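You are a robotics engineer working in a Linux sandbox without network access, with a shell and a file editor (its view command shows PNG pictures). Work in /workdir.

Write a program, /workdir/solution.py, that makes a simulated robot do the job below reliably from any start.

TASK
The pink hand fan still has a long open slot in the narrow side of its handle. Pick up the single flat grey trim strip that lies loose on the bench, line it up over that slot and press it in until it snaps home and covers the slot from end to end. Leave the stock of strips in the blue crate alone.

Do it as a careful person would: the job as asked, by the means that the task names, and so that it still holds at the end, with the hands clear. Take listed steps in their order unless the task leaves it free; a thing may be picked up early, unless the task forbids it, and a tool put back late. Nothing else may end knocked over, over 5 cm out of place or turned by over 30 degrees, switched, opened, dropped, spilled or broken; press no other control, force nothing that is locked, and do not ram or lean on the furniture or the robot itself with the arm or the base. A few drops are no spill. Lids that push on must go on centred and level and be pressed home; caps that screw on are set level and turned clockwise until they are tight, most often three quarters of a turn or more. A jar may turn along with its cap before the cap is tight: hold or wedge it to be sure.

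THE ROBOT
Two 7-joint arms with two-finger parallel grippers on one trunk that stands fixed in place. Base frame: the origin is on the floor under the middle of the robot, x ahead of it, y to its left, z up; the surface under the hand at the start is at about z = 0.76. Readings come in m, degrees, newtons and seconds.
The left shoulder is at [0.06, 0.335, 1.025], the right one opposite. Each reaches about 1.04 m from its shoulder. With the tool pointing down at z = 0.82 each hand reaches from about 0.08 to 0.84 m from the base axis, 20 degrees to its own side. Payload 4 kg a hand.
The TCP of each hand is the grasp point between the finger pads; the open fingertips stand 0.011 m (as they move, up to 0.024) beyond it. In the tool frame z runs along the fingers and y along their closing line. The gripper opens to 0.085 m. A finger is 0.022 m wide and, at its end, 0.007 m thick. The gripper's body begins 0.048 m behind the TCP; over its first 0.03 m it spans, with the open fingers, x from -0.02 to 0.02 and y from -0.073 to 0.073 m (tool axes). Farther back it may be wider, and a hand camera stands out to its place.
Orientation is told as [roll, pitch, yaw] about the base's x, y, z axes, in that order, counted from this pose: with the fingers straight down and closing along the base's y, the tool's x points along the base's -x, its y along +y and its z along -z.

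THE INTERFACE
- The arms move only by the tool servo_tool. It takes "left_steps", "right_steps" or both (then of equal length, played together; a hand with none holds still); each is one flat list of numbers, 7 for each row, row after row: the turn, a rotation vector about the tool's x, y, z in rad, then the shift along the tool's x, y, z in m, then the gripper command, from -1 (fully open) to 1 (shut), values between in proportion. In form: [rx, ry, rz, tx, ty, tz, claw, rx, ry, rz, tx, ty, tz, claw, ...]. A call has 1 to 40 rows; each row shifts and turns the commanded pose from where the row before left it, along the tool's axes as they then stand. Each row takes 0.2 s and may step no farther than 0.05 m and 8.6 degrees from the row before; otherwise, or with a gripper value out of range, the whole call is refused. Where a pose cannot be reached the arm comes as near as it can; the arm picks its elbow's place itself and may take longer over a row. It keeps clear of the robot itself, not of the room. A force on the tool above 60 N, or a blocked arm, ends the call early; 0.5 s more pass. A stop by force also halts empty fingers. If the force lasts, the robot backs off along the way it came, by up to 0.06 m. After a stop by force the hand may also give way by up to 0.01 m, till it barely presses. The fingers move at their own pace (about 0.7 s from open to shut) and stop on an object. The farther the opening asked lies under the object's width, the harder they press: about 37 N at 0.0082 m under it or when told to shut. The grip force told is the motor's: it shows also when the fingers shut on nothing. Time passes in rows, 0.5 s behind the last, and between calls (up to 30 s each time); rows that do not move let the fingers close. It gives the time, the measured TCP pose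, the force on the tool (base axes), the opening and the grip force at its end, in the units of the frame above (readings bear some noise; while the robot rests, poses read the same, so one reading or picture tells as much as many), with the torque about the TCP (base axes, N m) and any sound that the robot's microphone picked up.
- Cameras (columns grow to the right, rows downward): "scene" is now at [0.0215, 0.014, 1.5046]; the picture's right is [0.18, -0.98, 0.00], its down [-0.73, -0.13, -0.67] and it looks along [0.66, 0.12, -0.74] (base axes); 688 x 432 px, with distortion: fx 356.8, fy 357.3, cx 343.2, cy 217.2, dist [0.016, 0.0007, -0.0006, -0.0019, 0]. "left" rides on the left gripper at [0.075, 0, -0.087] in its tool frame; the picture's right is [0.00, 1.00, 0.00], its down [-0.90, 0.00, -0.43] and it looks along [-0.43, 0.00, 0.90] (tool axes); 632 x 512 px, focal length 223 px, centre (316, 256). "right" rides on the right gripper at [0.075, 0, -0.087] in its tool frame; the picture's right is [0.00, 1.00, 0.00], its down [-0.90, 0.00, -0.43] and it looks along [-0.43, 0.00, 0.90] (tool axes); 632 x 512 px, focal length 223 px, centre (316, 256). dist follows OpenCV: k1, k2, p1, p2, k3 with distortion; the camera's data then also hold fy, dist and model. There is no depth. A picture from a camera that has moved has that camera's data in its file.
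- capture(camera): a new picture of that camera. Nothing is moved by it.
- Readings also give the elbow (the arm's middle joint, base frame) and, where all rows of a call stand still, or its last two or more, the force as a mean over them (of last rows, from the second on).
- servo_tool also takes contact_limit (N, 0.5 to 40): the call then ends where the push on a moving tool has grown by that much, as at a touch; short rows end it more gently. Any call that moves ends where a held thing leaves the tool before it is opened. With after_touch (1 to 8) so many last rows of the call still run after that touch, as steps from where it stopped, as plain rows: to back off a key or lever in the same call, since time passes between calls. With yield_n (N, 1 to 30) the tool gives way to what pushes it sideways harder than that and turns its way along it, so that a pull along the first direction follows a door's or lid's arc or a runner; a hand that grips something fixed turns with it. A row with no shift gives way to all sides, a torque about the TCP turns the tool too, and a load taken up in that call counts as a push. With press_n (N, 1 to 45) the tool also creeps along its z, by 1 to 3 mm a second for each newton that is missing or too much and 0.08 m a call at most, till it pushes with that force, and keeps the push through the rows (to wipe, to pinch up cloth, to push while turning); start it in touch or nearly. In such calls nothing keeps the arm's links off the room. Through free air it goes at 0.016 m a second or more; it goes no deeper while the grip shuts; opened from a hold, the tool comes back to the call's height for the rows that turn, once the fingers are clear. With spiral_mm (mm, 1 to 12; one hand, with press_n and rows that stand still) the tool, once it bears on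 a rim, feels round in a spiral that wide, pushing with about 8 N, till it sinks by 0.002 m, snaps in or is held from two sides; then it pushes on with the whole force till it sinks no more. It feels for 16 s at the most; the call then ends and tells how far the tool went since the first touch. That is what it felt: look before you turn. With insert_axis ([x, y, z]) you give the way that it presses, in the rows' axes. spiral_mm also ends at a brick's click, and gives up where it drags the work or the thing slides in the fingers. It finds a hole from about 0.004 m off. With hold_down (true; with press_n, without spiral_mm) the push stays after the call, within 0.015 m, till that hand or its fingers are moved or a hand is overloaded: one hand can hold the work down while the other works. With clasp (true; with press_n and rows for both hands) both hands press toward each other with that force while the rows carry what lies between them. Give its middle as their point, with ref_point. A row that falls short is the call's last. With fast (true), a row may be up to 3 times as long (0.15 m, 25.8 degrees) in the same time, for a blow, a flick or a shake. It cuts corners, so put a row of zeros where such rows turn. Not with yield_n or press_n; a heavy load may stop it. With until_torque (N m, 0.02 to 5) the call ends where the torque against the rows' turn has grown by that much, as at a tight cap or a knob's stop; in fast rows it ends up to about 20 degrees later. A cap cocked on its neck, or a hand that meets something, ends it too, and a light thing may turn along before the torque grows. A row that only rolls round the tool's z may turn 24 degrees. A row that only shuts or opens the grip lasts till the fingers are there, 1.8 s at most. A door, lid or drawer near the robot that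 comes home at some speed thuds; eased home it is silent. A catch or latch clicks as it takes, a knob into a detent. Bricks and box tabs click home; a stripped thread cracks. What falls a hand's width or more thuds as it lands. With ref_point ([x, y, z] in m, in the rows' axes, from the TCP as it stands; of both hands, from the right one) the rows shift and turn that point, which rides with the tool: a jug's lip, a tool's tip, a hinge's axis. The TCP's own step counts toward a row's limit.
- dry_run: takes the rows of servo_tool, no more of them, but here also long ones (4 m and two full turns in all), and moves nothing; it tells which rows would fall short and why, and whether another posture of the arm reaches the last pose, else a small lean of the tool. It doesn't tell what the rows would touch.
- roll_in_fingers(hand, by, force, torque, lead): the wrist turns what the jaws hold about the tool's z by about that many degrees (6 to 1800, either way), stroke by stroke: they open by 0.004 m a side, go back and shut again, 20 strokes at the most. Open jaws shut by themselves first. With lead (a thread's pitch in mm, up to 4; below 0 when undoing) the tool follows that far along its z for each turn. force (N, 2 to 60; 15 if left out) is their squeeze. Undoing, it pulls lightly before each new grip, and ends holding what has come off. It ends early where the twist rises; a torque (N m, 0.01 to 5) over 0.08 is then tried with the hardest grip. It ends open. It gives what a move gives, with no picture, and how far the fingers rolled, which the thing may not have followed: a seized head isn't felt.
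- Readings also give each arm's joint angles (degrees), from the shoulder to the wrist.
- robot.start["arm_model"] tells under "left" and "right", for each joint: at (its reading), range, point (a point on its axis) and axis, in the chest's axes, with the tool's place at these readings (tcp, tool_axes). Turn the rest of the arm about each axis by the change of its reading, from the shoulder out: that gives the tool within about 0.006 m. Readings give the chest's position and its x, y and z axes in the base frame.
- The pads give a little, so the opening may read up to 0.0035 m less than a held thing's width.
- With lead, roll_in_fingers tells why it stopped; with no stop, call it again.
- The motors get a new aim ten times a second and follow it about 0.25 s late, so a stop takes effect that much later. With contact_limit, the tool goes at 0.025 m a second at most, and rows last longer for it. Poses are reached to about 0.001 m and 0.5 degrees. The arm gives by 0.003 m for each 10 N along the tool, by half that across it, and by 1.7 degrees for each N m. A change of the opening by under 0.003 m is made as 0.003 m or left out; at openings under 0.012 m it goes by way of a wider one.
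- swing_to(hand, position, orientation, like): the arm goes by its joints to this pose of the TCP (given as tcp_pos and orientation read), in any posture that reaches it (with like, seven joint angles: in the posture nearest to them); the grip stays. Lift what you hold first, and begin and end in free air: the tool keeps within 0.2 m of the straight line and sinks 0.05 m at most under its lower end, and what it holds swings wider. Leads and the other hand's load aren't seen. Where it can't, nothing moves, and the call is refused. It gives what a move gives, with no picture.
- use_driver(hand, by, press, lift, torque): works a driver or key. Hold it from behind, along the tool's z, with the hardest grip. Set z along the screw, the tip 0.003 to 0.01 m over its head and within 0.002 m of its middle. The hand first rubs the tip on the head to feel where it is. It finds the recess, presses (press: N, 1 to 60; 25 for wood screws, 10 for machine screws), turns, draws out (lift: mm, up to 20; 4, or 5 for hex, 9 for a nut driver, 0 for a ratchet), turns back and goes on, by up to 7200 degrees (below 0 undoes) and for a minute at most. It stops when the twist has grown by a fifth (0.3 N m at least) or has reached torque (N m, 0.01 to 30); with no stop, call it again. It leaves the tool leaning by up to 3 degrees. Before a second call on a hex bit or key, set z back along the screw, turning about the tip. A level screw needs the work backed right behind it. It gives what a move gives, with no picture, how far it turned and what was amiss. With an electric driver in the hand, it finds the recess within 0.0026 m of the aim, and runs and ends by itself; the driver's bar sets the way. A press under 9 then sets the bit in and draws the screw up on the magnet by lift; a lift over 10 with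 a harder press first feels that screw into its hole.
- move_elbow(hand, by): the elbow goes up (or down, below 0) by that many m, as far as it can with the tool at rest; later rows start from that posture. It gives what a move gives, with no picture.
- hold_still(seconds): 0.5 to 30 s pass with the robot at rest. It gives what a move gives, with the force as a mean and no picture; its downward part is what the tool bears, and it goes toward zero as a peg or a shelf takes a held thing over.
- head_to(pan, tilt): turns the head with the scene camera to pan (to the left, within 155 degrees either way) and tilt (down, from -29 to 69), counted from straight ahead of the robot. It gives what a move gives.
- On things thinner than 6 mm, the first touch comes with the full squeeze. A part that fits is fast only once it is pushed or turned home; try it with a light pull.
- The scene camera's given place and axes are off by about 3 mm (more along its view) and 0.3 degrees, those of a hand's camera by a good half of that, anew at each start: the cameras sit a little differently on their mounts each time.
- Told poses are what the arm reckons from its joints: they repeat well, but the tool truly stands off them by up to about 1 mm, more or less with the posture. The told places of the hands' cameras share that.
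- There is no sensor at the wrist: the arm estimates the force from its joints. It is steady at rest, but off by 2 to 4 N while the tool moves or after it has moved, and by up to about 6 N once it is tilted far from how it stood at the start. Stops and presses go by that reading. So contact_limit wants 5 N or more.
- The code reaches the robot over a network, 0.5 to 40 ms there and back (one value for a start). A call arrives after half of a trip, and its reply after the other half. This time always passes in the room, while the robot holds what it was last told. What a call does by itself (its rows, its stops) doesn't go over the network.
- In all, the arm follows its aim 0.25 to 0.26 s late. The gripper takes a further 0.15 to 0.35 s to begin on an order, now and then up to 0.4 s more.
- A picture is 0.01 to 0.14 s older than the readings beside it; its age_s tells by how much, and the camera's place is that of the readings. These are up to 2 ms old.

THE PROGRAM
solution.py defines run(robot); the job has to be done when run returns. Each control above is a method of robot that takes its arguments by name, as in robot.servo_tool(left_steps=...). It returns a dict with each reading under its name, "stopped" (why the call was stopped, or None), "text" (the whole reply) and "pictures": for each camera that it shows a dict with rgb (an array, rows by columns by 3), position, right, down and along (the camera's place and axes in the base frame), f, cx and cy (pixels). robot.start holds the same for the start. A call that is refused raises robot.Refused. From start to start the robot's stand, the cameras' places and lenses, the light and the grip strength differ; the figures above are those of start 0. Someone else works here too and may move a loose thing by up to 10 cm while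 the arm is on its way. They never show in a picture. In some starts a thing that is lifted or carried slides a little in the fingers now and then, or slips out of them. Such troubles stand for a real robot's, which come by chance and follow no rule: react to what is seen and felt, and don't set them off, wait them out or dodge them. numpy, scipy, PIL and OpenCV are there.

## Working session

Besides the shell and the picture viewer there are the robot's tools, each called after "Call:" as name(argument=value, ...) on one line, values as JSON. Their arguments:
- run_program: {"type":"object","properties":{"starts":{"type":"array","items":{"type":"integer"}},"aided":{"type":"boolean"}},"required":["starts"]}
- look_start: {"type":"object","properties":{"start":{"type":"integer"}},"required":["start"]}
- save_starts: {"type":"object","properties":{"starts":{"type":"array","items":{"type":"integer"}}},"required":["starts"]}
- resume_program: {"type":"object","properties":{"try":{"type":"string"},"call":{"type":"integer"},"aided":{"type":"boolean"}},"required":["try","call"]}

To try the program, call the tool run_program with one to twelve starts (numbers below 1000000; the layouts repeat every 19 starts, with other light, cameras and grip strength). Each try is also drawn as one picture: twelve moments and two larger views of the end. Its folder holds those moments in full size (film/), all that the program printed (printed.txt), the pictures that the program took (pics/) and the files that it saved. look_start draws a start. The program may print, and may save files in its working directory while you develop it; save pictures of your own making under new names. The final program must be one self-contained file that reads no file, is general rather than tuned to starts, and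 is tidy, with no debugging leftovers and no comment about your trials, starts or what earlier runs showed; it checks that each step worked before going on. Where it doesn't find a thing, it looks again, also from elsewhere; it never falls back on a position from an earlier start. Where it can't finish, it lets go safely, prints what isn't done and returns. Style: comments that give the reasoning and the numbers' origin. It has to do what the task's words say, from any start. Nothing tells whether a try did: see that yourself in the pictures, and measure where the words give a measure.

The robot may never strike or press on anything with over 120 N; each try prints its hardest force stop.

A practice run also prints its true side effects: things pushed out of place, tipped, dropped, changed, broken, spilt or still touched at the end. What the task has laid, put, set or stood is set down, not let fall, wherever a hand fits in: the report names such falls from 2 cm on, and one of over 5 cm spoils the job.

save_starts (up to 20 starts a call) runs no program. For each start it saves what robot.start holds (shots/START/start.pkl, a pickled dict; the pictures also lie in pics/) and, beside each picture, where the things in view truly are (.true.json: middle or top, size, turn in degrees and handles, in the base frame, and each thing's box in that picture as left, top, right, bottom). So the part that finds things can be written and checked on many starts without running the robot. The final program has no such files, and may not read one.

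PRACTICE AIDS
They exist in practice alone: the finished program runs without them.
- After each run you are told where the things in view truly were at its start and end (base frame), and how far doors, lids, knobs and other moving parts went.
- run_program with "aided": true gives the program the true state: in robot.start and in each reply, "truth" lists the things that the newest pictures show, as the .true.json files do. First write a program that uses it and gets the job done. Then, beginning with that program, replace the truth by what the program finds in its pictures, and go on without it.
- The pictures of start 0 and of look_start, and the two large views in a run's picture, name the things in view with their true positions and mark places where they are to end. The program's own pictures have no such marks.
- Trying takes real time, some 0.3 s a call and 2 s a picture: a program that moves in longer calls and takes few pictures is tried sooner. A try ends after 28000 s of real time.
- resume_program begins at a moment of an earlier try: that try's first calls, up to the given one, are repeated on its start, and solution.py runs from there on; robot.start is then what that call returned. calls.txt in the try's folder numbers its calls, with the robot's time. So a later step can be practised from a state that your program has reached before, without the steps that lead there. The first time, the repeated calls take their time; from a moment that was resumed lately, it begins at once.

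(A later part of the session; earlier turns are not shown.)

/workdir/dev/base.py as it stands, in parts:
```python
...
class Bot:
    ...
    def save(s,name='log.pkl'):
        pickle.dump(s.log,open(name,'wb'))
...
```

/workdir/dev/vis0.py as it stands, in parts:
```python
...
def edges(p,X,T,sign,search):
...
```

View /workdir/pics/grip.png

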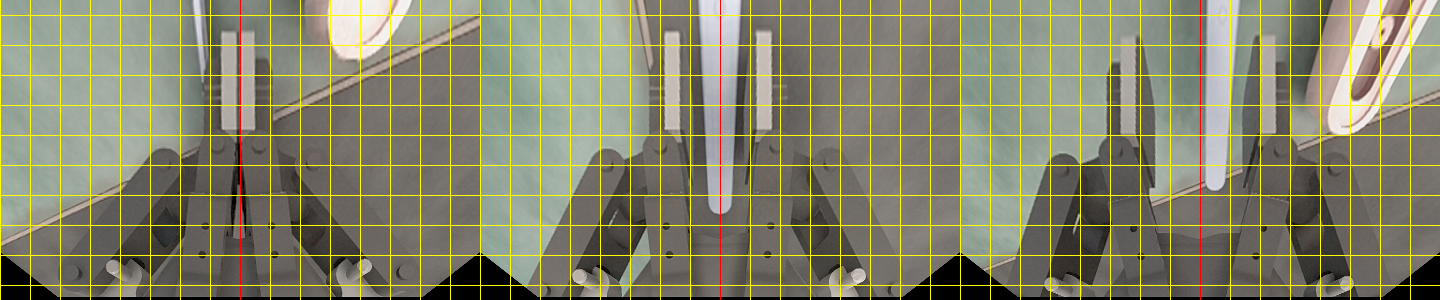

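```bash
cd /workdir && cp dev/p1_vision.py dev/p1_draft1.py && cp dev/p2_arm.py dev/p2_draft1.py && cat > dev/p1_vision.py <<'E'
"""Snap the loose trim strip into the slot in the handle of the hand fan.

The head camera finds strip and fan roughly. The hand camera then measures both from straight
above, so that its mounting error is the same for both and cancels. The strip is pinched by its
long edges, lined up over the slot, let go just above it and pressed until the snap is heard.
Every round of the job begins with a fresh look at the strip, so a strip that was moved or has
slipped out of the fingers is taken up from wherever and however it lies.

Lengths are in metres and angles in degrees. A pose is a 4 x 4 matrix in the base frame.
"""
import cv2
import numpy as np
from scipy.ndimage import gaussian_filter1d
from scipy.optimize import least_squares
from scipy.spatial.transform import Rotation

MM = 1e-3
BENCH_Z = 0.76                          # as stated; a fingertip measures it before it matters
BENCH_ZONE = (0.25, 1.10, -0.55, 0.55)  # x and y limits of the bench within the arms' reach

# Sizes of the two parts, measured in close pictures and by touch.
# Strip frame: the middle of its upper face, x toward the cut-out for the charging port.
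STRIP_LENGTH, STRIP_WIDTH, STRIP_THICKNESS = 85 * MM, 14.3 * MM, 2 * MM
CUTOUT_X = 32.2 * MM
RING_X, RING_RADIUS = 22.4 * MM, 1.7 * MM  # a mark that only the outer face has
# Slot frame: the middle of the slot at the level of its rim, x toward the fan's head. The port
# lies at that end, so the strip is home where the two frames coincide.
SLOT_LENGTH, SLOT_WIDTH, SLOT_DEPTH = 71.2 * MM, 9.1 * MM, 2 * MM  # the dark opening in the recess
HANDLE_WIDTH, BUTT_X, BUTT_RADIUS = 23.9 * MM, -45.7 * MM, 10.5 * MM
NOSE_X, NOSE_RADIUS = 68.9 * MM, 10.7 * MM
HEAD_X, HEAD_WIDTH, HEAD_TOP = (71 * MM, 127 * MM), 58 * MM, 10 * MM
RIM_HEIGHT = 42.4 * MM  # of the slot's middle over the bench
FAN_SLOPE = 3.2         # the fan rests on its butt and on its thicker head


# ---------------------------------------------------------------------------------------- poses

def pose(position=(0, 0, 0), heading=0.0, slope=0.0, roll=0.0):
    """A frame whose x axis points along heading and rises by slope."""
    matrix = np.eye(4)
    matrix[:3, :3] = Rotation.from_euler("ZYX", [heading, -slope, roll], degrees=True).as_matrix()
    matrix[:3, 3] = position
    return matrix


def angles(matrix):
    """Heading, slope and roll of a pose."""
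    return Rotation.from_matrix(matrix[:3, :3]).as_euler("ZYX", degrees=True) * [1, -1, 1]


def place(matrix, points):
    return np.asarray(points) @ matrix[:3, :3].T + matrix[:3, 3]


def relative(frame, matrix):
    return np.linalg.inv(frame) @ matrix


def raised(matrix, by):
    return pose((0, 0, by)) @ matrix


def at_height(matrix, z):
    return raised(matrix, z - matrix[2, 3])


def wrap(angle):
    return (angle + 180) % 360 - 180


def agree(first, second, along, across, turn):
    """Whether two poses are the same seen from above, within these limits."""
    miss = relative(first, at_height(second, first[2, 3]))
    return abs(miss[0, 3]) < along and abs(miss[1, 3]) < across and abs(angles(miss)[0]) < turn


# --------------------------------------------------------------------------------------- vision

class View:
    """A picture with its camera, split into the layers in which the parts stand out."""

    def __init__(self, picture):
        self.picture = picture
        self.position = np.asarray(picture["position"], float)
        self.axes = np.array([picture[name] for name in ("right", "down", "along")], float)
        red, green, blue = np.moveaxis(picture["rgb"].astype(np.float32), 2, 0)
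        other = np.maximum(red, green)
        self.layers = {
            "grey": (red + green + blue) / 3,
            "blue": blue,
            "pale": np.minimum(red, blue),  # the pink fan, but not the red, green or blue things
            "bluish": blue - other,         # the strip, but not the white, pink or green things
            # The same with the camera's gamma undone, so that an edge shows where it truly is.
            "tint": 255 * ((blue / 255) ** 2.2 - (other / 255) ** 2.2),
        }

    def project(self, points):
        x, y, z = np.moveaxis((points - self.position) @ self.axes.T, -1, 0)
        x, y = x / np.maximum(z, 0.01), y / np.maximum(z, 0.01)
        lens = self.picture
        if lens.get("dist") is not None:
            k1, k2, p1, p2, k3 = lens["dist"]
            r2 = x * x + y * y
            gain = 1 + r2 * (k1 + r2 * (k2 + r2 * k3))
            x, y = (x * gain + 2 * p1 * x * y + p2 * (r2 + 2 * x * x),
                    y * gain + 2 * p2 * x * y + p1 * (r2 + 2 * y * y))
        return np.stack([lens["cx"] + lens["f"] * x,
                         lens["cy"] + lens.get("fy", lens["f"]) * y], -1)

    def sample(self, layer, pixels):
        """The layer at a 2-D array of pixel positions; 0 outside the picture."""
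        pixels = np.clip(pixels, -1e4, 1e4).astype(np.float32)
        return cv2.remap(self.layers[layer], pixels[..., 0], pixels[..., 1], cv2.INTER_CUBIC)

    def at(self, layer, points):
        return self.sample(layer, self.project(points))


def around(matrix, reach):
    x, y = matrix[:2, 3]
    return x - reach, x + reach, y - reach, y + reach


def level_grid(zone, height, cell):
    xs, ys = np.arange(zone[0], zone[1], cell), np.arange(zone[2], zone[3], cell)
    return np.stack(np.broadcast_arrays(xs[None, :], ys[:, None], height), -1)


def stadium(x, y, length, width):
    """Distance outside a round-ended bar that lies along x."""
    return np.hypot(np.maximum(np.abs(x) - (length - width) / 2, 0), y) - width / 2


# A template gives a thing's brightness from above, and the area in which that is compared.

def strip_template(x, y):
    outside = stadium(x, y, STRIP_LENGTH, STRIP_WIDTH)
    return outside < 0, outside < 9 * MM


def upright_strip_template(x, y):
    outside = stadium(x, y, STRIP_LENGTH - STRIP_WIDTH / 2, 1.3 * STRIP_THICKNESS)
    return outside < 0, outside < 9 * MM


def slot_template(x, y):
    outside = stadium(x, y, SLOT_LENGTH, SLOT_WIDTH)
    return outside > 0, outside < 6 * MM


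def fan_template(x, y):
    handle = stadium(x - (NOSE_X + BUTT_X) / 2, y, NOSE_X - BUTT_X, HANDLE_WIDTH)
    head = np.maximum(np.maximum(HEAD_X[0] - x, x - HEAD_X[1]), np.abs(y) - HEAD_WIDTH / 2)
    outside = np.minimum(handle, head)
    return (outside < 0) - 0.5 * (stadium(x, y, SLOT_LENGTH, SLOT_WIDTH) < 0), outside < 14 * MM


def match(view, layers, template, radius, grid, headings):
    """The best four (score, pose) of a template on a level grid, by normalised correlation.

    That score, at most 1, hardly depends on the light or a colour cast. layers gives each layer
    with the contrast under which it is taken for mere grain; radius bounds the template.
    """
    cell = grid[0, 1, 0] - grid[0, 0, 0]
    plans = [(view.at(layer, grid), grain) for layer, grain in layers.items()]
    size = 2 * int(radius / cell) + 1
    u, v = np.meshgrid(*2 * [(np.arange(3 * size) - (3 * size - 1) / 2) * cell / 3])
    best, best_heading = np.full(grid.shape[:2], -1.0, np.float32), np.zeros(grid.shape[:2])
    for heading in headings:
        c, s = np.cos(np.radians(heading)), np.sin(np.radians(heading))
        shade, weight = (cv2.resize(np.float32(part), (size, size), interpolation=cv2.INTER_AREA)
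                         for part in template(c * u + s * v, c * v - s * u))
        weight /= weight.sum()
        shade -= (weight * shade).sum()
        shade /= np.sqrt((weight * shade ** 2).sum())
        score = 0
        for plan, grain in plans:
            variance = cv2.filter2D(plan ** 2, -1, weight) - cv2.filter2D(plan, -1, weight) ** 2
            score += cv2.filter2D(plan, -1, weight * shade) / np.sqrt(np.abs(variance) + grain ** 2)
        best_heading[score > best] = heading
        best = np.maximum(best, score)
    peaks = np.argwhere(best == cv2.dilate(best, np.ones((int(0.05 / cell) | 1,) * 2)))
    peaks = sorted(map(tuple, peaks), key=lambda peak: -best[peak])[:4]
    return [(best[peak] / len(plans), pose(grid[peak], best_heading[peak])) for peak in peaks]


def strip_candidates(view, zone, cell):
    grid = level_grid(zone, BENCH_Z + STRIP_THICKNESS, cell)
    return match(view, {"blue": 12, "bluish": 5}, strip_template, 53 * MM, grid, range(0, 180, 4))


def fan_candidates(view, zone, cell):
    grid = level_grid(zone, BENCH_Z + RIM_HEIGHT, cell)
    return match(view, {"pale": 20}, fan_template, 145 * MM, grid, range(0, 360, 5))


def outline(x0, x1, width, radius, z=0.0):
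    """Rows of point and anticlockwise tangent round a rectangle with rounded corners."""
    rows = [(x, side * width / 2, z, -side, 0, 0)
            for x in np.arange(x0 + radius, x1 - radius, 1.5 * MM) for side in (1, -1)]
    for turn in np.radians(np.arange(5, 360, 10)):
        c, s = np.cos(turn), np.sin(turn)
        rows.append(((x1 - radius if c > 0 else x0 + radius) + radius * c,
                     np.sign(s) * (width / 2 - radius) + radius * s, z, -s, c, 0))
    return np.array(rows)


def handle_outline():
    body = outline(BUTT_X, 2 * NOSE_X, HANDLE_WIDTH, BUTT_RADIUS)
    nose = outline(0, NOSE_X, 2 * NOSE_RADIUS, NOSE_RADIUS)
    taper = NOSE_X - NOSE_RADIUS  # the handle narrows just before its nose; that part is left out
    return np.vstack([body[body[:, 0] < taper - 6 * MM], nose[nose[:, 0] > taper + MM]])


STRIP_EDGE = outline(-STRIP_LENGTH / 2, STRIP_LENGTH / 2, STRIP_WIDTH, STRIP_WIDTH / 2)
SLOT_EDGE = outline(-SLOT_LENGTH / 2, SLOT_LENGTH / 2, SLOT_WIDTH, SLOT_WIDTH / 2, -SLOT_DEPTH)
HANDLE_EDGE = handle_outline()
# What the fingers neither hide nor shade while they hold the strip's middle.
STRIP_ENDS = STRIP_EDGE[np.abs(STRIP_EDGE[:, 0]) > 20 * MM]
HANDLE_ENDS = HANDLE_EDGE[(HANDLE_EDGE[:, 0] > 28 * MM) | (HANDLE_EDGE[:, 0] < -38 * MM)]


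def find_edges(view, frame, edge, layer, step, search):
    """Across each outline point, the steepest rise (or fall, if step < 0) within search pixels."""
    pixels = view.project(place(frame, edge[:, :3]))
    tangent = view.project(place(frame, edge[:, :3] + 0.1 * MM * edge[:, 3:])) - pixels
    tangent /= np.linalg.norm(tangent, axis=1, keepdims=True)
    outward = tangent[:, ::-1] * [-1, 1]
    offsets = np.arange(-search - 2, search + 2.01, 0.25)  # 2 px spare each side for smoothing
    line = pixels[:, None] + outward[:, None] * offsets[:, None]
    profile = np.mean([view.sample(layer, line + k * tangent[:, None]) for k in (-0.7, 0, 0.7)], 0)
    rise = 4 * np.sign(step) * gaussian_filter1d(profile, 2.0, axis=1, order=1)
    top = np.argmax(rise[:, 8:-8], 1) + 8
    before, peak, after = (rise[np.arange(len(top)), top + k] for k in (-1, 0, 1))
    vertex = np.clip((before - after) / np.minimum(before - 2 * peak + after, -1e-6), -2, 2) / 8
    return pixels + outward * (offsets[top] + vertex)[:, None], outward, peak > abs(step)


def fit(view, guess, edge, layer, step, doubt):
    """Move a pose till its outline lies on the picture's edges.

    step is the least change of the layer per pixel, outward, that counts as an edge. doubt is
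    how far the guess may be off in its x, y, z (mm), heading, slope and roll. Gives the pose and
    the share of the outline that has an edge within 0.6 px.
    """
    doubt = np.r_[doubt, 0.4]  # the seventh unknown: bright things bloom by some tenths of a pixel
    values = np.zeros(7)

    def frame(values):
        return guess @ pose(values[:3] * MM, *values[3:6])

    def misses(values):
        return ((view.project(place(frame(values), edge[:, :3])) - found) * outward).sum(1) + values[6]

    def cost(values):
        # A Cauchy loss, so that edges of other things do not pull; it tightens with the search.
        soft = 0.2 * search
        miss = misses(values)[clear]
        return np.r_[np.sign(miss) * np.sqrt(np.log1p((miss / soft) ** 2)) * soft / 0.3, values / doubt]

    for search in (9, 5, 3, 1.5) if doubt[:3].max() > 5 else (5, 3, 1.5):
        found, outward, clear = find_edges(view, frame(values), edge, layer, step, search)
        values = least_squares(cost, values, x_scale=np.minimum(doubt, 1), max_nfev=30).x
    share = np.mean(clear & (np.abs(misses(values)) < 0.6))
    DEBUG("    fit", len(edge), layer, round(share, 2), values.round(2))
    return frame(values), share


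def fit_strip(view, guess, doubt, edge=STRIP_EDGE):
    """On the bench the strip shows by its brightness, on the pale fan only by its tint."""
    by_grey = fit(view, guess, edge, "grey", -6, doubt)
    if by_grey[1] > 0.85:
        return by_grey
    return max(by_grey, fit(view, guess, edge, "tint", -2, doubt), key=lambda result: result[1])


def fit_handle(view, slot, edge=HANDLE_EDGE):
    """The slot's pose from the handle's outline, for when the strip hides the slot itself."""
    slot, share = fit(view, slot, edge, "grey", -8, (3, 3, 2, 2, 0.1, 0.1))
    return slot if share > 0.75 else None


def turned_to_cutout(view, strip):
    """The strip's pose with x toward its cut-out; None if it has none, and so is no strip."""
    along, across = np.array([-4, 0, 4])[:, None] * MM, np.linspace(-2.5, 2.5, 5) * MM
    dips = []
    for end in (1, -1):
        patch = np.stack(np.broadcast_arrays(end * (CUTOUT_X + along), across, 0), -1)
        before, middle, after = view.at("blue", place(strip, patch)).mean(1)
        dips.append((before + after) / 2 - middle)
    DEBUG("    cutout", np.round(dips))
    if abs(dips[0] - dips[1]) < 20:  # the cut-out is darker by 50 levels or more
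        return None
    return strip @ pose(heading=0 if dips[0] > dips[1] else 180)


def shows_ring(view, strip):
    """Whether the outer face is up. Needs a view from 0.15 m or nearer."""
    turns = np.radians(np.arange(0, 360, 15))
    circle = np.stack([np.cos(turns), np.sin(turns), 0 * turns], -1)
    circles = (RING_RADIUS + np.array([-1.1, 0, 1.1]) * MM)[:, None, None] * circle
    contrasts = []
    for centre in level_grid((RING_X - 0.6 * MM, RING_X + 0.7 * MM, -0.3 * MM, 0.4 * MM), 0, 0.3 * MM).reshape(-1, 3):
        inside, on, outside = view.at("grey", place(strip, centre + circles)).mean(1)
        contrasts.append(((inside + outside) / 2 - on) / max(on, 50))
    DEBUG("    ring", round(max(contrasts), 3))
    return max(contrasts) > 0.022  # the ring is 5 % darker or more, the grain about 1 %


def see_flat_strip(view, near):
    """The strip lying flat on the bench within 0.2 m of a place, or None."""
    for score, guess in strip_candidates(view, around(near, 0.2), 1.5 * MM)[:3]:
        DEBUG("  flat?", round(score, 2), guess[:3, 3], angles(guess)[0])
        if score > 0.4:
            strip, share = fit_strip(view, guess, (5, 5, 5, 4, 0.3, 0.3))
            strip = turned_to_cutout(view, strip)
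            if share > 0.75 and strip is not None and abs(strip[2, 3] - guess[2, 3]) < 12 * MM:
                return strip
    return None


def see_strip_on_fan(view, slot):
    """The strip lying on the handle or in its recess, or None."""
    grid = level_grid(around(slot, 0.1), slot[2, 3] + STRIP_THICKNESS, MM)
    score, guess = match(view, {"bluish": 5}, strip_template, 53 * MM, grid, range(0, 180, 3))[0]
    DEBUG("  on fan?", round(score, 2), guess[:3, 3], angles(guess)[0])
    on_rim = relative(slot, guess)
    if score < 0.5 or not agree(pose(), pose(on_rim[:3, 3]), 50 * MM, HANDLE_WIDTH / 2, 1):
        return None
    guess = slot @ pose((*on_rim[:2, 3], STRIP_THICKNESS), angles(on_rim)[0])
    strip, share = fit(view, guess, STRIP_EDGE, "tint", -2, (3, 3, 1, 3, 0.3, 0.3))
    return turned_to_cutout(view, strip) if share > 0.55 else None


def see_unsettled_strip(view, near):
    """Place and direction of a strip that stands on its edge or leans on something, or None."""
    for template, height in ((upright_strip_template, STRIP_WIDTH), (strip_template, RIM_HEIGHT / 2)):
        grid = level_grid(around(near, 0.15), BENCH_Z + height, MM)
        score, strip = match(view, {"blue": 12, "bluish": 3}, template, 53 * MM, grid, range(0, 180, 2))[0]
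        DEBUG("  unsettled?", round(score, 2), strip[:3, 3], angles(strip)[0])
        if score > 0.55:
            return strip
    return None


def see_open_slot(view, near):
    """The slot's pose if the fan is within 0.25 m of a place and uncovered, or None."""
    for score, fan in fan_candidates(view, around(near, 0.25), 2 * MM)[:2]:
        DEBUG("  fan?", round(score, 2), fan[:3, 3], angles(fan)[0])
        if score > 0.5:
            grid = level_grid(around(fan, 60 * MM), fan[2, 3] - SLOT_DEPTH, MM)
            headings = angles(fan)[0] + np.linspace(-5, 5, 9)
            guess = match(view, {"grey": 10}, slot_template, 43 * MM, grid, headings)[0][1]
            slot, share = fit(view, guess @ pose((0, 0, SLOT_DEPTH), slope=FAN_SLOPE),
                              SLOT_EDGE, "grey", 8, (5, 5, 5, 4, 0.2, 0.2))
            if share > 0.75:
                return slot
    return None


def bare_places(view):
    """Points of the bench with nothing to be seen within 0.11 m: room for strip and gripper."""
    cell = 4 * MM
    grid = level_grid(BENCH_ZONE, BENCH_Z + STRIP_THICKNESS, cell)
    grey = view.at("grey", grid)
    plain = (np.abs(grey - cv2.blur(grey, (9, 9))) < 18) & (grey > 0)  # the mats are mottled by 10
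    room = cell * cv2.distanceTransform(np.pad(np.uint8(plain), 1), cv2.DIST_L2, 5)[1:-1, 1:-1]
    return grid[::5, ::5][room[::5, ::5] > 0.11]
E
cat > dev/tlib.py <<'E'
import sys, json, glob, pickle, time
from PIL import Image
exec(open('/workdir/dev/p1_vision.py').read())
VERB=[False]
def DEBUG(*a):
    if VERB[0]:
        with np.printoptions(precision=4, suppress=True, linewidth=200): print(*a)
def load(f):
    j=json.load(open(f.replace('.png','.json')))
    j['rgb']=np.array(Image.open(f).convert('RGB')); return View(j)
np.set_printoptions(precision=4, suppress=True, linewidth=200)
E
cat > dev/t1.py <<'E'
exec(open('dev/tlib.py').read())
tiles=[]
for d in sorted(glob.glob('runs/013_*')):
    v=load(d+'/pics/005_scene.png')
    t=time.time()
    S=strip_candidates(v,BENCH_ZONE,3*MM); F=fan_candidates(v,BENCH_ZONE,3*MM); P=bare_places(v)
    print(d,[(round(float(s),2),p[:2,3].round(2).tolist()) for s,p in S[:3]],len(P),round(time.time()-t,1))
    im=v.picture['rgb'].copy()
    for p in v.project(P): cv2.circle(im,(int(p[0]),int(p[1])),1,(255,255,0),-1)
    tiles.append(cv2.resize(im,(480,301)))
Image.fromarray(np.vstack([np.hstack(tiles[i:i+3]) for i in range(0,12,3)])).save('pics/bare.png')
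E
python dev/t1.py
```

```text
runs/013_start10 [(0.87, [0.63, 0.05]), (0.73, [1.1, 0.25]), (0.62, [0.31, 0.08])] 277 1.8
runs/013_start11 [(0.83, [0.68, 0.05]), (0.63, [0.34, 0.07]), (0.48, [0.33, 0.15])] 222 1.8
runs/013_start12 [(0.81, [0.72, 0.05]), (0.63, [0.36, 0.08]), (0.49, [0.35, 0.15])] 310 1.9
runs/013_start13 [(0.82, [0.62, 0.05]), (0.63, [0.31, 0.08]), (0.52, [0.3, 0.15])] 221 1.9
runs/013_start2 [(0.88, [0.67, 0.05]), (0.67, [0.34, 0.08]), (0.54, [0.35, 0.38])] 251 1.9
runs/013_start3 [(0.77, [0.73, 0.04]), (0.58, [0.37, 0.07]), (0.48, [0.37, -0.0])] 251 1.9
runs/013_start4 [(0.85, [0.62, 0.05]), (0.6, [0.31, 0.09]), (0.54, [1.1, 0.25])] 253 2.0
runs/013_start5 [(0.85, [0.67, 0.05]), (0.63, [0.34, 0.08]), (0.47, [0.35, -0.0])] 252 2.0
runs/013_start6 [(0.76, [0.73, 0.05]), (0.53, [0.37, 0.07]), (0.35, [0.37, 0.38])] 282 2.1
runs/013_start7 [(0.82, [0.62, 0.05]), (0.59, [0.31, 0.07]), (0.49, [0.3, 0.15])] 277 2.1
runs/013_start8 [(0.83, [0.67, 0.05]), (0.58, [0.34, 0.06]), (0.47, [0.32, 0.15])] 277 2.0
runs/013_start9 [(0.85, [0.72, 0.04]), (0.61, [0.37, 0.07]), (0.51, [0.35, 0.14])] 181 2.0
```

View /workdir/pics/bare.png

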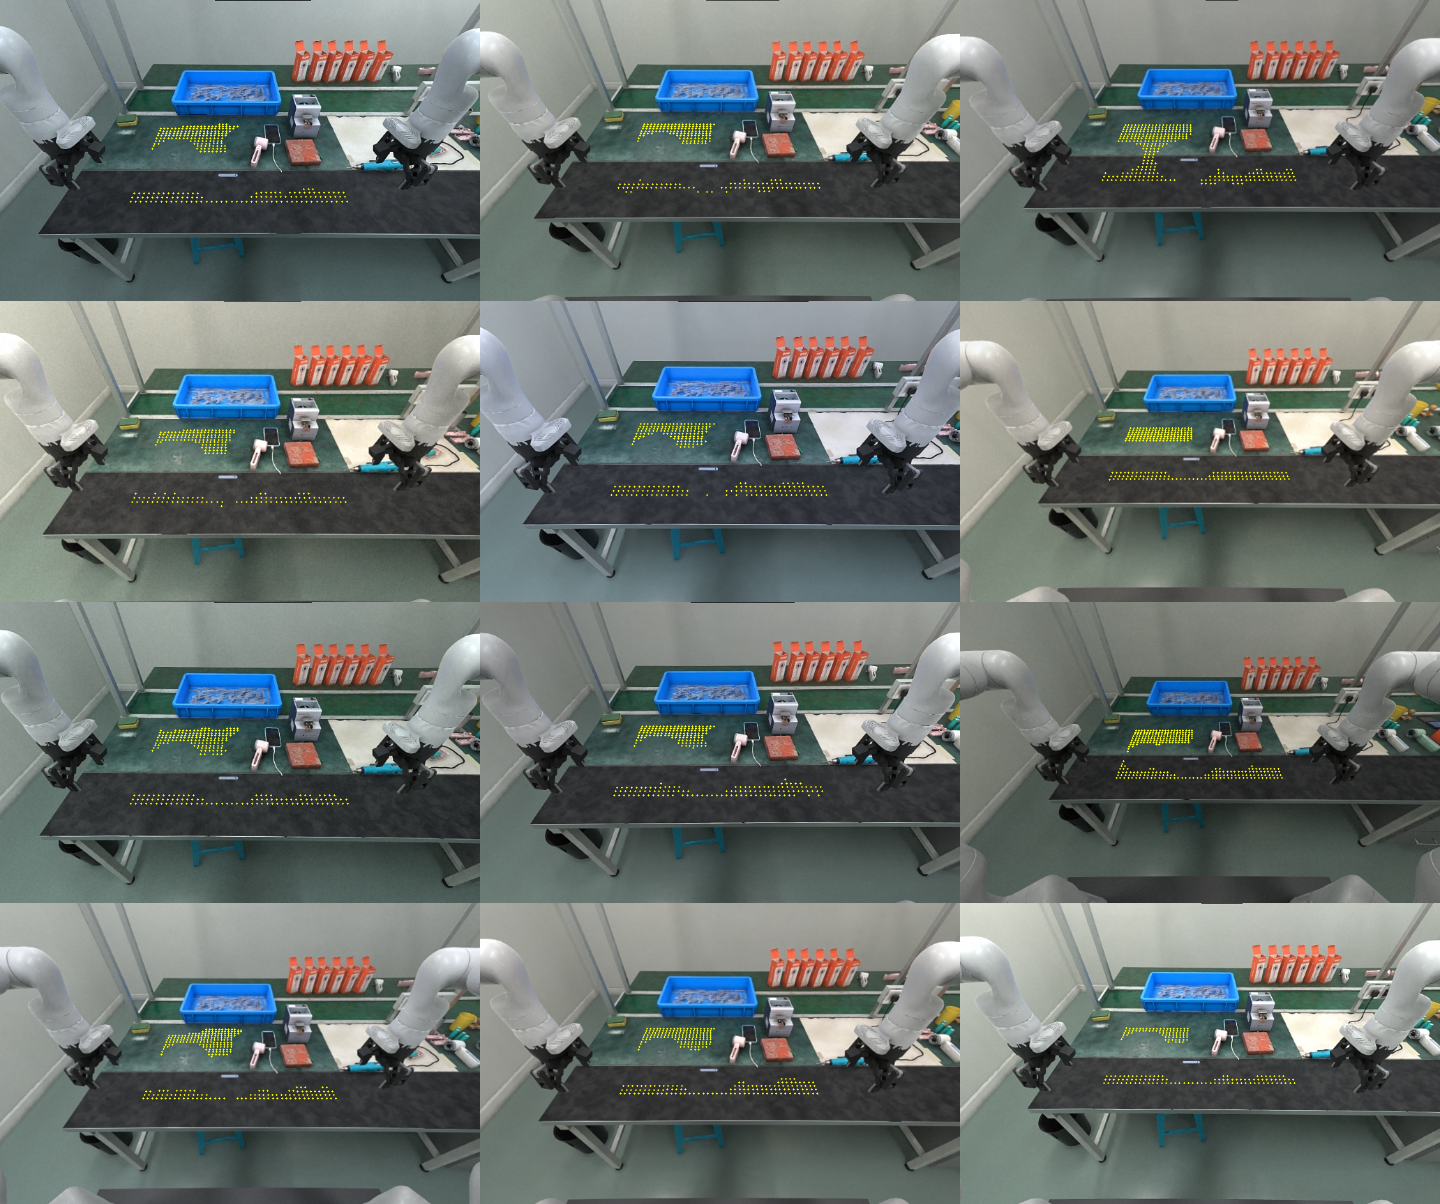

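```bash
cd /workdir && cat > dev/t2.py <<'E'
exec(open('dev/tlib.py').read())
VERB[0]=True
X={0:0.8031,1:0.7031,2:0.7531}
for s in range(2,14):
    d=f'runs/013_start{s}'; fs=sorted(glob.glob(d+'/pics/*_left.png'))
    slot=pose((X[s%3],-0.0755,0.8024),-18,3.2); near=pose((X[s%3]-0.083,0.05,0.762))
    print('=====',s)
    v=load(fs[1]); st=see_flat_strip(v,near); sl=see_open_slot(v,slot); print(' peer',st is not None, sl[:3,3] if sl is not None else None)
    v=load(fs[2]); sl=see_open_slot(v,slot); print(' above',sl[:3,3] if sl is not None else None)
    v=load(fs[3]); st=fit_strip(v,st,(5,5,5,4,.3,.3))[0]; print(' ring',shows_ring(v,st))
    if s in (3,7): continue
    v=load(fs[-1]); st=see_strip_on_fan(v,slot); print(' onfan',None if st is None else (st[:3,3],angles(st)))
E
python dev/t2.py 2>&1 | cut -c1-130
```

```text
===== 2
  flat? 0.89 [0.6711 0.051  0.762 ] 88.0
    fit 132 grey 1.0 [-0.5  -0.46 -1.74  1.82 -0.   -0.02  0.26]
    cutout [ -0. 147.]
  fan? 0.68 [ 0.7391 -0.0675  0.8024] -19.999999999999993
    fit 120 grey 0.97 [ 0.79 -0.15 -0.86  1.64 -0.01  0.01 -0.16]
 peer True [ 0.7528 -0.0739  0.8016]
  fan? 0.73 [ 0.7551 -0.0755  0.8024] -19.999999999999993
    fit 120 grey 0.97 [-0.6   0.12 -0.12  1.67  0.01  0.   -0.14]
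 above [ 0.7536 -0.0752  0.8022]
    fit 132 grey 1.0 [1.57 0.2  0.73 0.22 0.03 0.02 0.11]
    ring 0.088
 ring True
  on fan? 0.88 [ 0.7551 -0.0745  0.8044] 162.0
    fit 132 tint 0.84 [ 1.54  0.17 -1.96  1.08 -0.1  -0.02 -0.07]
    cutout [  0. 123.]
 onfan (array([ 0.7537, -0.0742,  0.8024]), array([-16.9219,   3.2977,  -0.045 ]))
===== 3
  flat? 0.86 [0.7196 0.0495 0.762 ] 91.99999999999999
    fit 132 grey 1.0 [ 0.48 -1.03 -2.54 -1.87  0.02 -0.01  0.16]
    cutout [  0. 153.]
  fan? 0.72 [ 0.7991 -0.0715  0.8024] -19.999999999999993
    fit 120 grey 0.95 [ 2.13 -0.99 -2.69  0.8  -0.02 -0.   -0.07]
 peer True [ 0.8029 -0.0742  0.7998]
  fan? 0.74 [ 0.8031 -0.0735  0.8024] -19.999999999999993
    fit 120 grey 0.95 [ 1.69 -1.32 -2.84  2.1  -0.01  0.   -0.03]
 above [ 0.8034 -0.0754  0.7997]
    fit 132 grey 1.0 [ 1.09 -0.42  0.1   0.07 -0.09  0.02  0.12]
    ring 0.102
 ring True
===== 4
  flat? 0.89 [0.6211 0.0495 0.762 ] 91.99999999999999
    fit 132 grey 1.0 [-0.43 -0.43 -0.18 -1.76  0.02 -0.01  0.31]
    cutout [ -0. 139.]
  fan? 0.66 [ 0.6891 -0.0695  0.8024] -19.999999999999993
    fit 120 grey 0.99 [ 0.16  0.03 -0.18  2.08 -0.01  0.02 -0.11]
 peer True [ 0.7043 -0.0755  0.8022]
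  fan? 0.76 [ 0.7051 -0.0755  0.8024] -19.999999999999993
    fit 120 grey 1.0 [-1.6   0.25  0.18  0.81 -0.    0.01 -0.05]
 above [ 0.7027 -0.0747  0.8025]
    fit 132 grey 1.0 [-1.03 -1.4   0.58 -0.14  0.11  0.02  0.2 ]
    ring 0.088
 ring True
  on fan? 0.81 [ 0.6971 -0.0865  0.8044] 168.0
 onfan None
===== 5
  flat? 0.91 [0.6711 0.051  0.762 ] 91.99999999999999
    fit 132 grey 1.0 [-0.01 -0.56 -3.84 -1.82  0.01 -0.01  0.38]
    cutout [  2. 125.]
  fan? 0.71 [ 0.7391 -0.0655  0.8024] -19.999999999999993
    fit 120 grey 0.98 [ 2.84 -1.25 -2.94  1.93 -0.03  0.01 -0.26]
 peer True [ 0.7535 -0.0727  0.7996]
  fan? 0.79 [ 0.7511 -0.0735  0.8024] -19.999999999999993
    fit 120 grey 0.96 [ 2.71 -1.31 -3.28  2.01 -0.02  0.01 -0.16]
 above [ 0.7534 -0.0757  0.7993]
    fit 132 grey 1.0 [ 1.84 -0.67  2.03  0.05 -0.01 -0.01  0.28]
    ring 0.053
 ring True
  on fan? 0.87 [ 0.7651 -0.0675  0.8044] 159.0
    fit 132 tint 0.8 [ 0.51  0.12 -1.81  1.36 -0.03  0.    0.09]
    cutout [ 0. 98.]
 onfan (array([ 0.7647, -0.0674,  0.8031]), array([-19.6458,   3.2258,   0.0872]))
===== 6
  flat? 0.89 [0.7211 0.0495 0.762 ] 91.99999999999999
    fit 132 grey 1.0 [-0.85 -0.31 -4.05 -1.78  0.01 -0.01  0.14]
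    cutout [  1. 150.]
  fan? 0.72 [ 0.7971 -0.0695  0.8024] -19.999999999999993
    fit 120 grey 0.99 [ 3.23 -1.57 -3.62  2.06 -0.04  0.01 -0.05]
 peer True [ 0.8038 -0.0751  0.799 ]
  fan? 0.77 [ 0.8011 -0.0735  0.8024] -19.999999999999993
    fit 120 grey 0.98 [ 1.57 -0.99 -2.71  2.01 -0.02  0.01 -0.07]
 above [ 0.8024 -0.075   0.7998]
    fit 132 grey 1.0 [-0.44 -1.59  0.98 -0.01 -0.07 -0.    0.07]
    ring 0.108
 ring True
  on fan? 0.81 [ 0.8111 -0.0675  0.8044] 156.0
    fit 132 tint 0.78 [ 1.24 -0.24 -2.47  0.21 -0.11  0.01  0.23]
    cutout [-3. 86.]
 onfan (array([ 0.8102, -0.0668,  0.8022]), array([-23.8134,   3.2896,   0.3157]))
===== 7
  flat? 0.88 [0.6226 0.0495 0.762 ] 91.99999999999999
    fit 132 grey 1.0 [ 0.21  0.46  3.53 -1.93  0.02 -0.01  0.12]
    cutout [ -1. 191.]
  fan? 0.58 [ 0.6851 -0.0695  0.8024] -19.999999999999993
    fit 120 grey 1.0 [-2.04  2.41  4.82  1.85  0.04  0.01 -0.04]
 peer True [ 0.7038 -0.0744  0.8071]
  fan? 0.71 [ 0.7071 -0.0775  0.8024] -19.999999999999993
    fit 120 grey 0.98 [-0.51  1.15  2.26  1.98 -0.    0.    0.04]
 above [ 0.7029 -0.0752  0.8046]
    fit 132 grey 1.0 [ 0.62 -2.07  0.31 -0.15  0.01 -0.02 -0.  ]
    ring 0.129
 ring True
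===== 8
  flat? 0.9 [0.6711 0.0525 0.762 ] 88.0
    fit 132 grey 1.0 [-0.38 -0.23 -2.85  1.78 -0.   -0.02  0.31]
    cutout [ -0. 122.]
  fan? 0.65 [ 0.7311 -0.0635  0.8024] -19.999999999999993
    fit 120 grey 0.98 [ 0.84 -0.86 -2.69  1.64 -0.03  0.01 -0.16]
 peer True [ 0.7527 -0.0726  0.7998]
  fan? 0.78 [ 0.7511 -0.0755  0.8024] -19.999999999999993
    fit 120 grey 0.99 [ 1.9  -1.1  -2.59  1.57 -0.02  0.01 -0.12]
 above [ 0.7526 -0.0772  0.7999]
    fit 132 grey 1.0 [ 4.    0.4   0.25 -0.06 -0.03  0.01  0.29]
    ring 0.065
 ring True
  on fan? 0.8 [ 0.7551 -0.0695  0.8044] 159.0
    fit 132 tint 0.81 [ 0.61  0.2  -3.34  1.03  0.08 -0.01  0.67]
    cutout [ -0. 134.]
 onfan (array([ 0.7546, -0.0695,  0.801 ]), array([-19.9825,   3.1218,   0.1158]))
===== 9
  flat? 0.9 [0.7196 0.051  0.762 ] 88.0
    fit 132 grey 1.0 [-0.65 -0.37 -2.99  1.85 -0.01 -0.01  0.19]
    cutout [ -1. 136.]
  fan? 0.74 [ 0.7951 -0.0695  0.8024] -19.999999999999993
    fit 120 grey 0.97 [ 2.1  -1.2  -3.29  1.78 -0.03  0.01 -0.05]
 peer True [ 0.8018 -0.0744  0.7992]
  fan? 0.77 [ 0.7991 -0.0715  0.8024] -19.999999999999993
    fit 120 grey 0.99 [ 1.16 -1.75 -3.95  1.88 -0.02  0.   -0.  ]
 above [ 0.8018 -0.0746  0.7985]
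    fit 132 grey 1.0 [ 0.76 -0.12  0.09  0.14 -0.21  0.01  0.11]
    ring 0.095
 ring True
  on fan? 0.81 [ 0.8051 -0.0825  0.8044] 165.0
    fit 132 tint 0.83 [ 3.24 -0.02 -4.76 -0.01 -0.06  0.    0.56]
    cutout [ -1. 127.]
 onfan (array([ 0.8022, -0.0817,  0.7997]), array([-15.0047,   3.2577,  -0.1698]))
===== 10
  flat? 0.89 [0.6226 0.0495 0.762 ] 91.99999999999999
    fit 132 grey 1.0 [ 0.58  0.25 -2.98 -1.97 -0.02 -0.02  0.28]
    cutout [  1. 135.]
  fan? 0.66 [ 0.6871 -0.0655  0.8024] -19.999999999999993
    fit 120 grey 0.98 [ 1.57 -0.89 -2.11  1.81 -0.02  0.   -0.14]
 peer True [ 0.7044 -0.0739  0.8004]
  fan? 0.76 [ 0.7051 -0.0755  0.8024] -19.999999999999993
    fit 120 grey 0.95 [ 0.16 -0.88 -2.04  1.99 -0.01 -0.   -0.12]
 above [ 0.7041 -0.0764  0.8004]
    fit 132 grey 1.0 [ 2.04 -0.49  1.13  0.12 -0.04  0.    0.11]
    ring 0.075
 ring True
  on fan? 0.83 [ 0.7151 -0.0645  0.8044] 156.0
 onfan None
===== 11
  flat? 0.87 [0.6711 0.0495 0.762 ] 88.0
    fit 132 grey 1.0 [ 0.18 -0.65 -0.89  1.91 -0.   -0.01  0.15]
    cutout [  0. 195.]
  fan? 0.69 [ 0.7471 -0.0715  0.8024] -19.999999999999993
    fit 120 grey 0.97 [ 0.27 -0.19 -0.4   1.72 -0.    0.01 -0.12]
 peer True [ 0.7533 -0.0748  0.802 ]
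  fan? 0.72 [ 0.7491 -0.0735  0.8024] -19.999999999999993
    fit 120 grey 0.97 [-0.29 -0.73 -1.45  1.87 -0.01  0.01 -0.06]
 above [ 0.7507 -0.0761  0.8009]
    fit 132 grey 1.0 [ 0.6  -3.01  0.06 -0.1   0.06 -0.02  0.05]
    ring 0.111
 ring True
  on fan? 0.81 [ 0.7521 -0.0775  0.8044] 162.0
    fit 132 tint 0.88 [-0.81  0.11 -0.6   0.34 -0.11 -0.   -0.43]
    cutout [-0. 70.]
 onfan (array([ 0.7529, -0.0779,  0.8038]), array([-17.6602,   3.305 ,  -0.0185]))
===== 12
  flat? 0.9 [0.7226 0.0525 0.762 ] 88.0
    fit 132 grey 1.0 [-0.94 -0.35 -5.17  1.87  0.01 -0.02  0.33]
    cutout [  1. 138.]
  fan? 0.71 [ 0.7871 -0.0635  0.8024] -19.999999999999993
    fit 120 grey 1.0 [ 2.43 -1.3  -3.94  1.59 -0.03  0.01 -0.25]
 peer True [ 0.8041 -0.0726  0.7986]
  fan? 0.78 [ 0.8031 -0.0715  0.8024] -19.999999999999993
    fit 120 grey 0.98 [ 2.11 -1.9  -4.54  1.75 -0.03 -0.   -0.13]
 above [ 0.8057 -0.0741  0.798 ]
    fit 132 grey 1.0 [ 1.49  0.49  0.34  0.12 -0.09 -0.01  0.15]
    ring 0.062
 ring True
  on fan? 0.83 [ 0.8071 -0.0685  0.8044] 162.0
    fit 132 tint 0.77 [ 2.87  0.08 -2.01  0.76  0.02  0.    0.26]
    cutout [ -1. 137.]
 onfan (array([ 0.8045, -0.0677,  0.8023]), array([-17.2343,   3.1759,  -0.0459]))
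===== 13
  flat? 0.86 [0.6196 0.0495 0.762 ] 91.99999999999999
    fit 132 grey 1.0 [ 0.53 -0.29  1.17 -1.93  0.03 -0.01  0.24]
    cutout [ -1. 149.]
  fan? 0.64 [ 0.6851 -0.0675  0.8024] -19.999999999999993
    fit 120 grey 0.99 [-1.11  0.55  0.83  1.95  0.02  0.01 -0.16]
 peer True [ 0.7022 -0.0746  0.8032]
  fan? 0.73 [ 0.7071 -0.0775  0.8024] -19.999999999999993
    fit 120 grey 0.98 [-0.72  1.04  1.52  1.93 -0.01  0.01 -0.03]
 above [ 0.7017 -0.0752  0.8039]
    fit 132 grey 1.0 [ 0.57 -0.78  0.67 -0.    0.16  0.    0.16]
    ring 0.088
 ring True
  on fan? 0.69 [ 0.7061 -0.0795  0.8044] 162.0
    fit 132 tint 0.78 [ 1.45 -0.09 -1.23  1.86  0.2  -0.    0.4 ]
    cutout [-1. 81.]
 onfan (array([ 0.7048, -0.079 ,  0.8033]), array([-16.1383,   2.9956,  -0.1001]))
```

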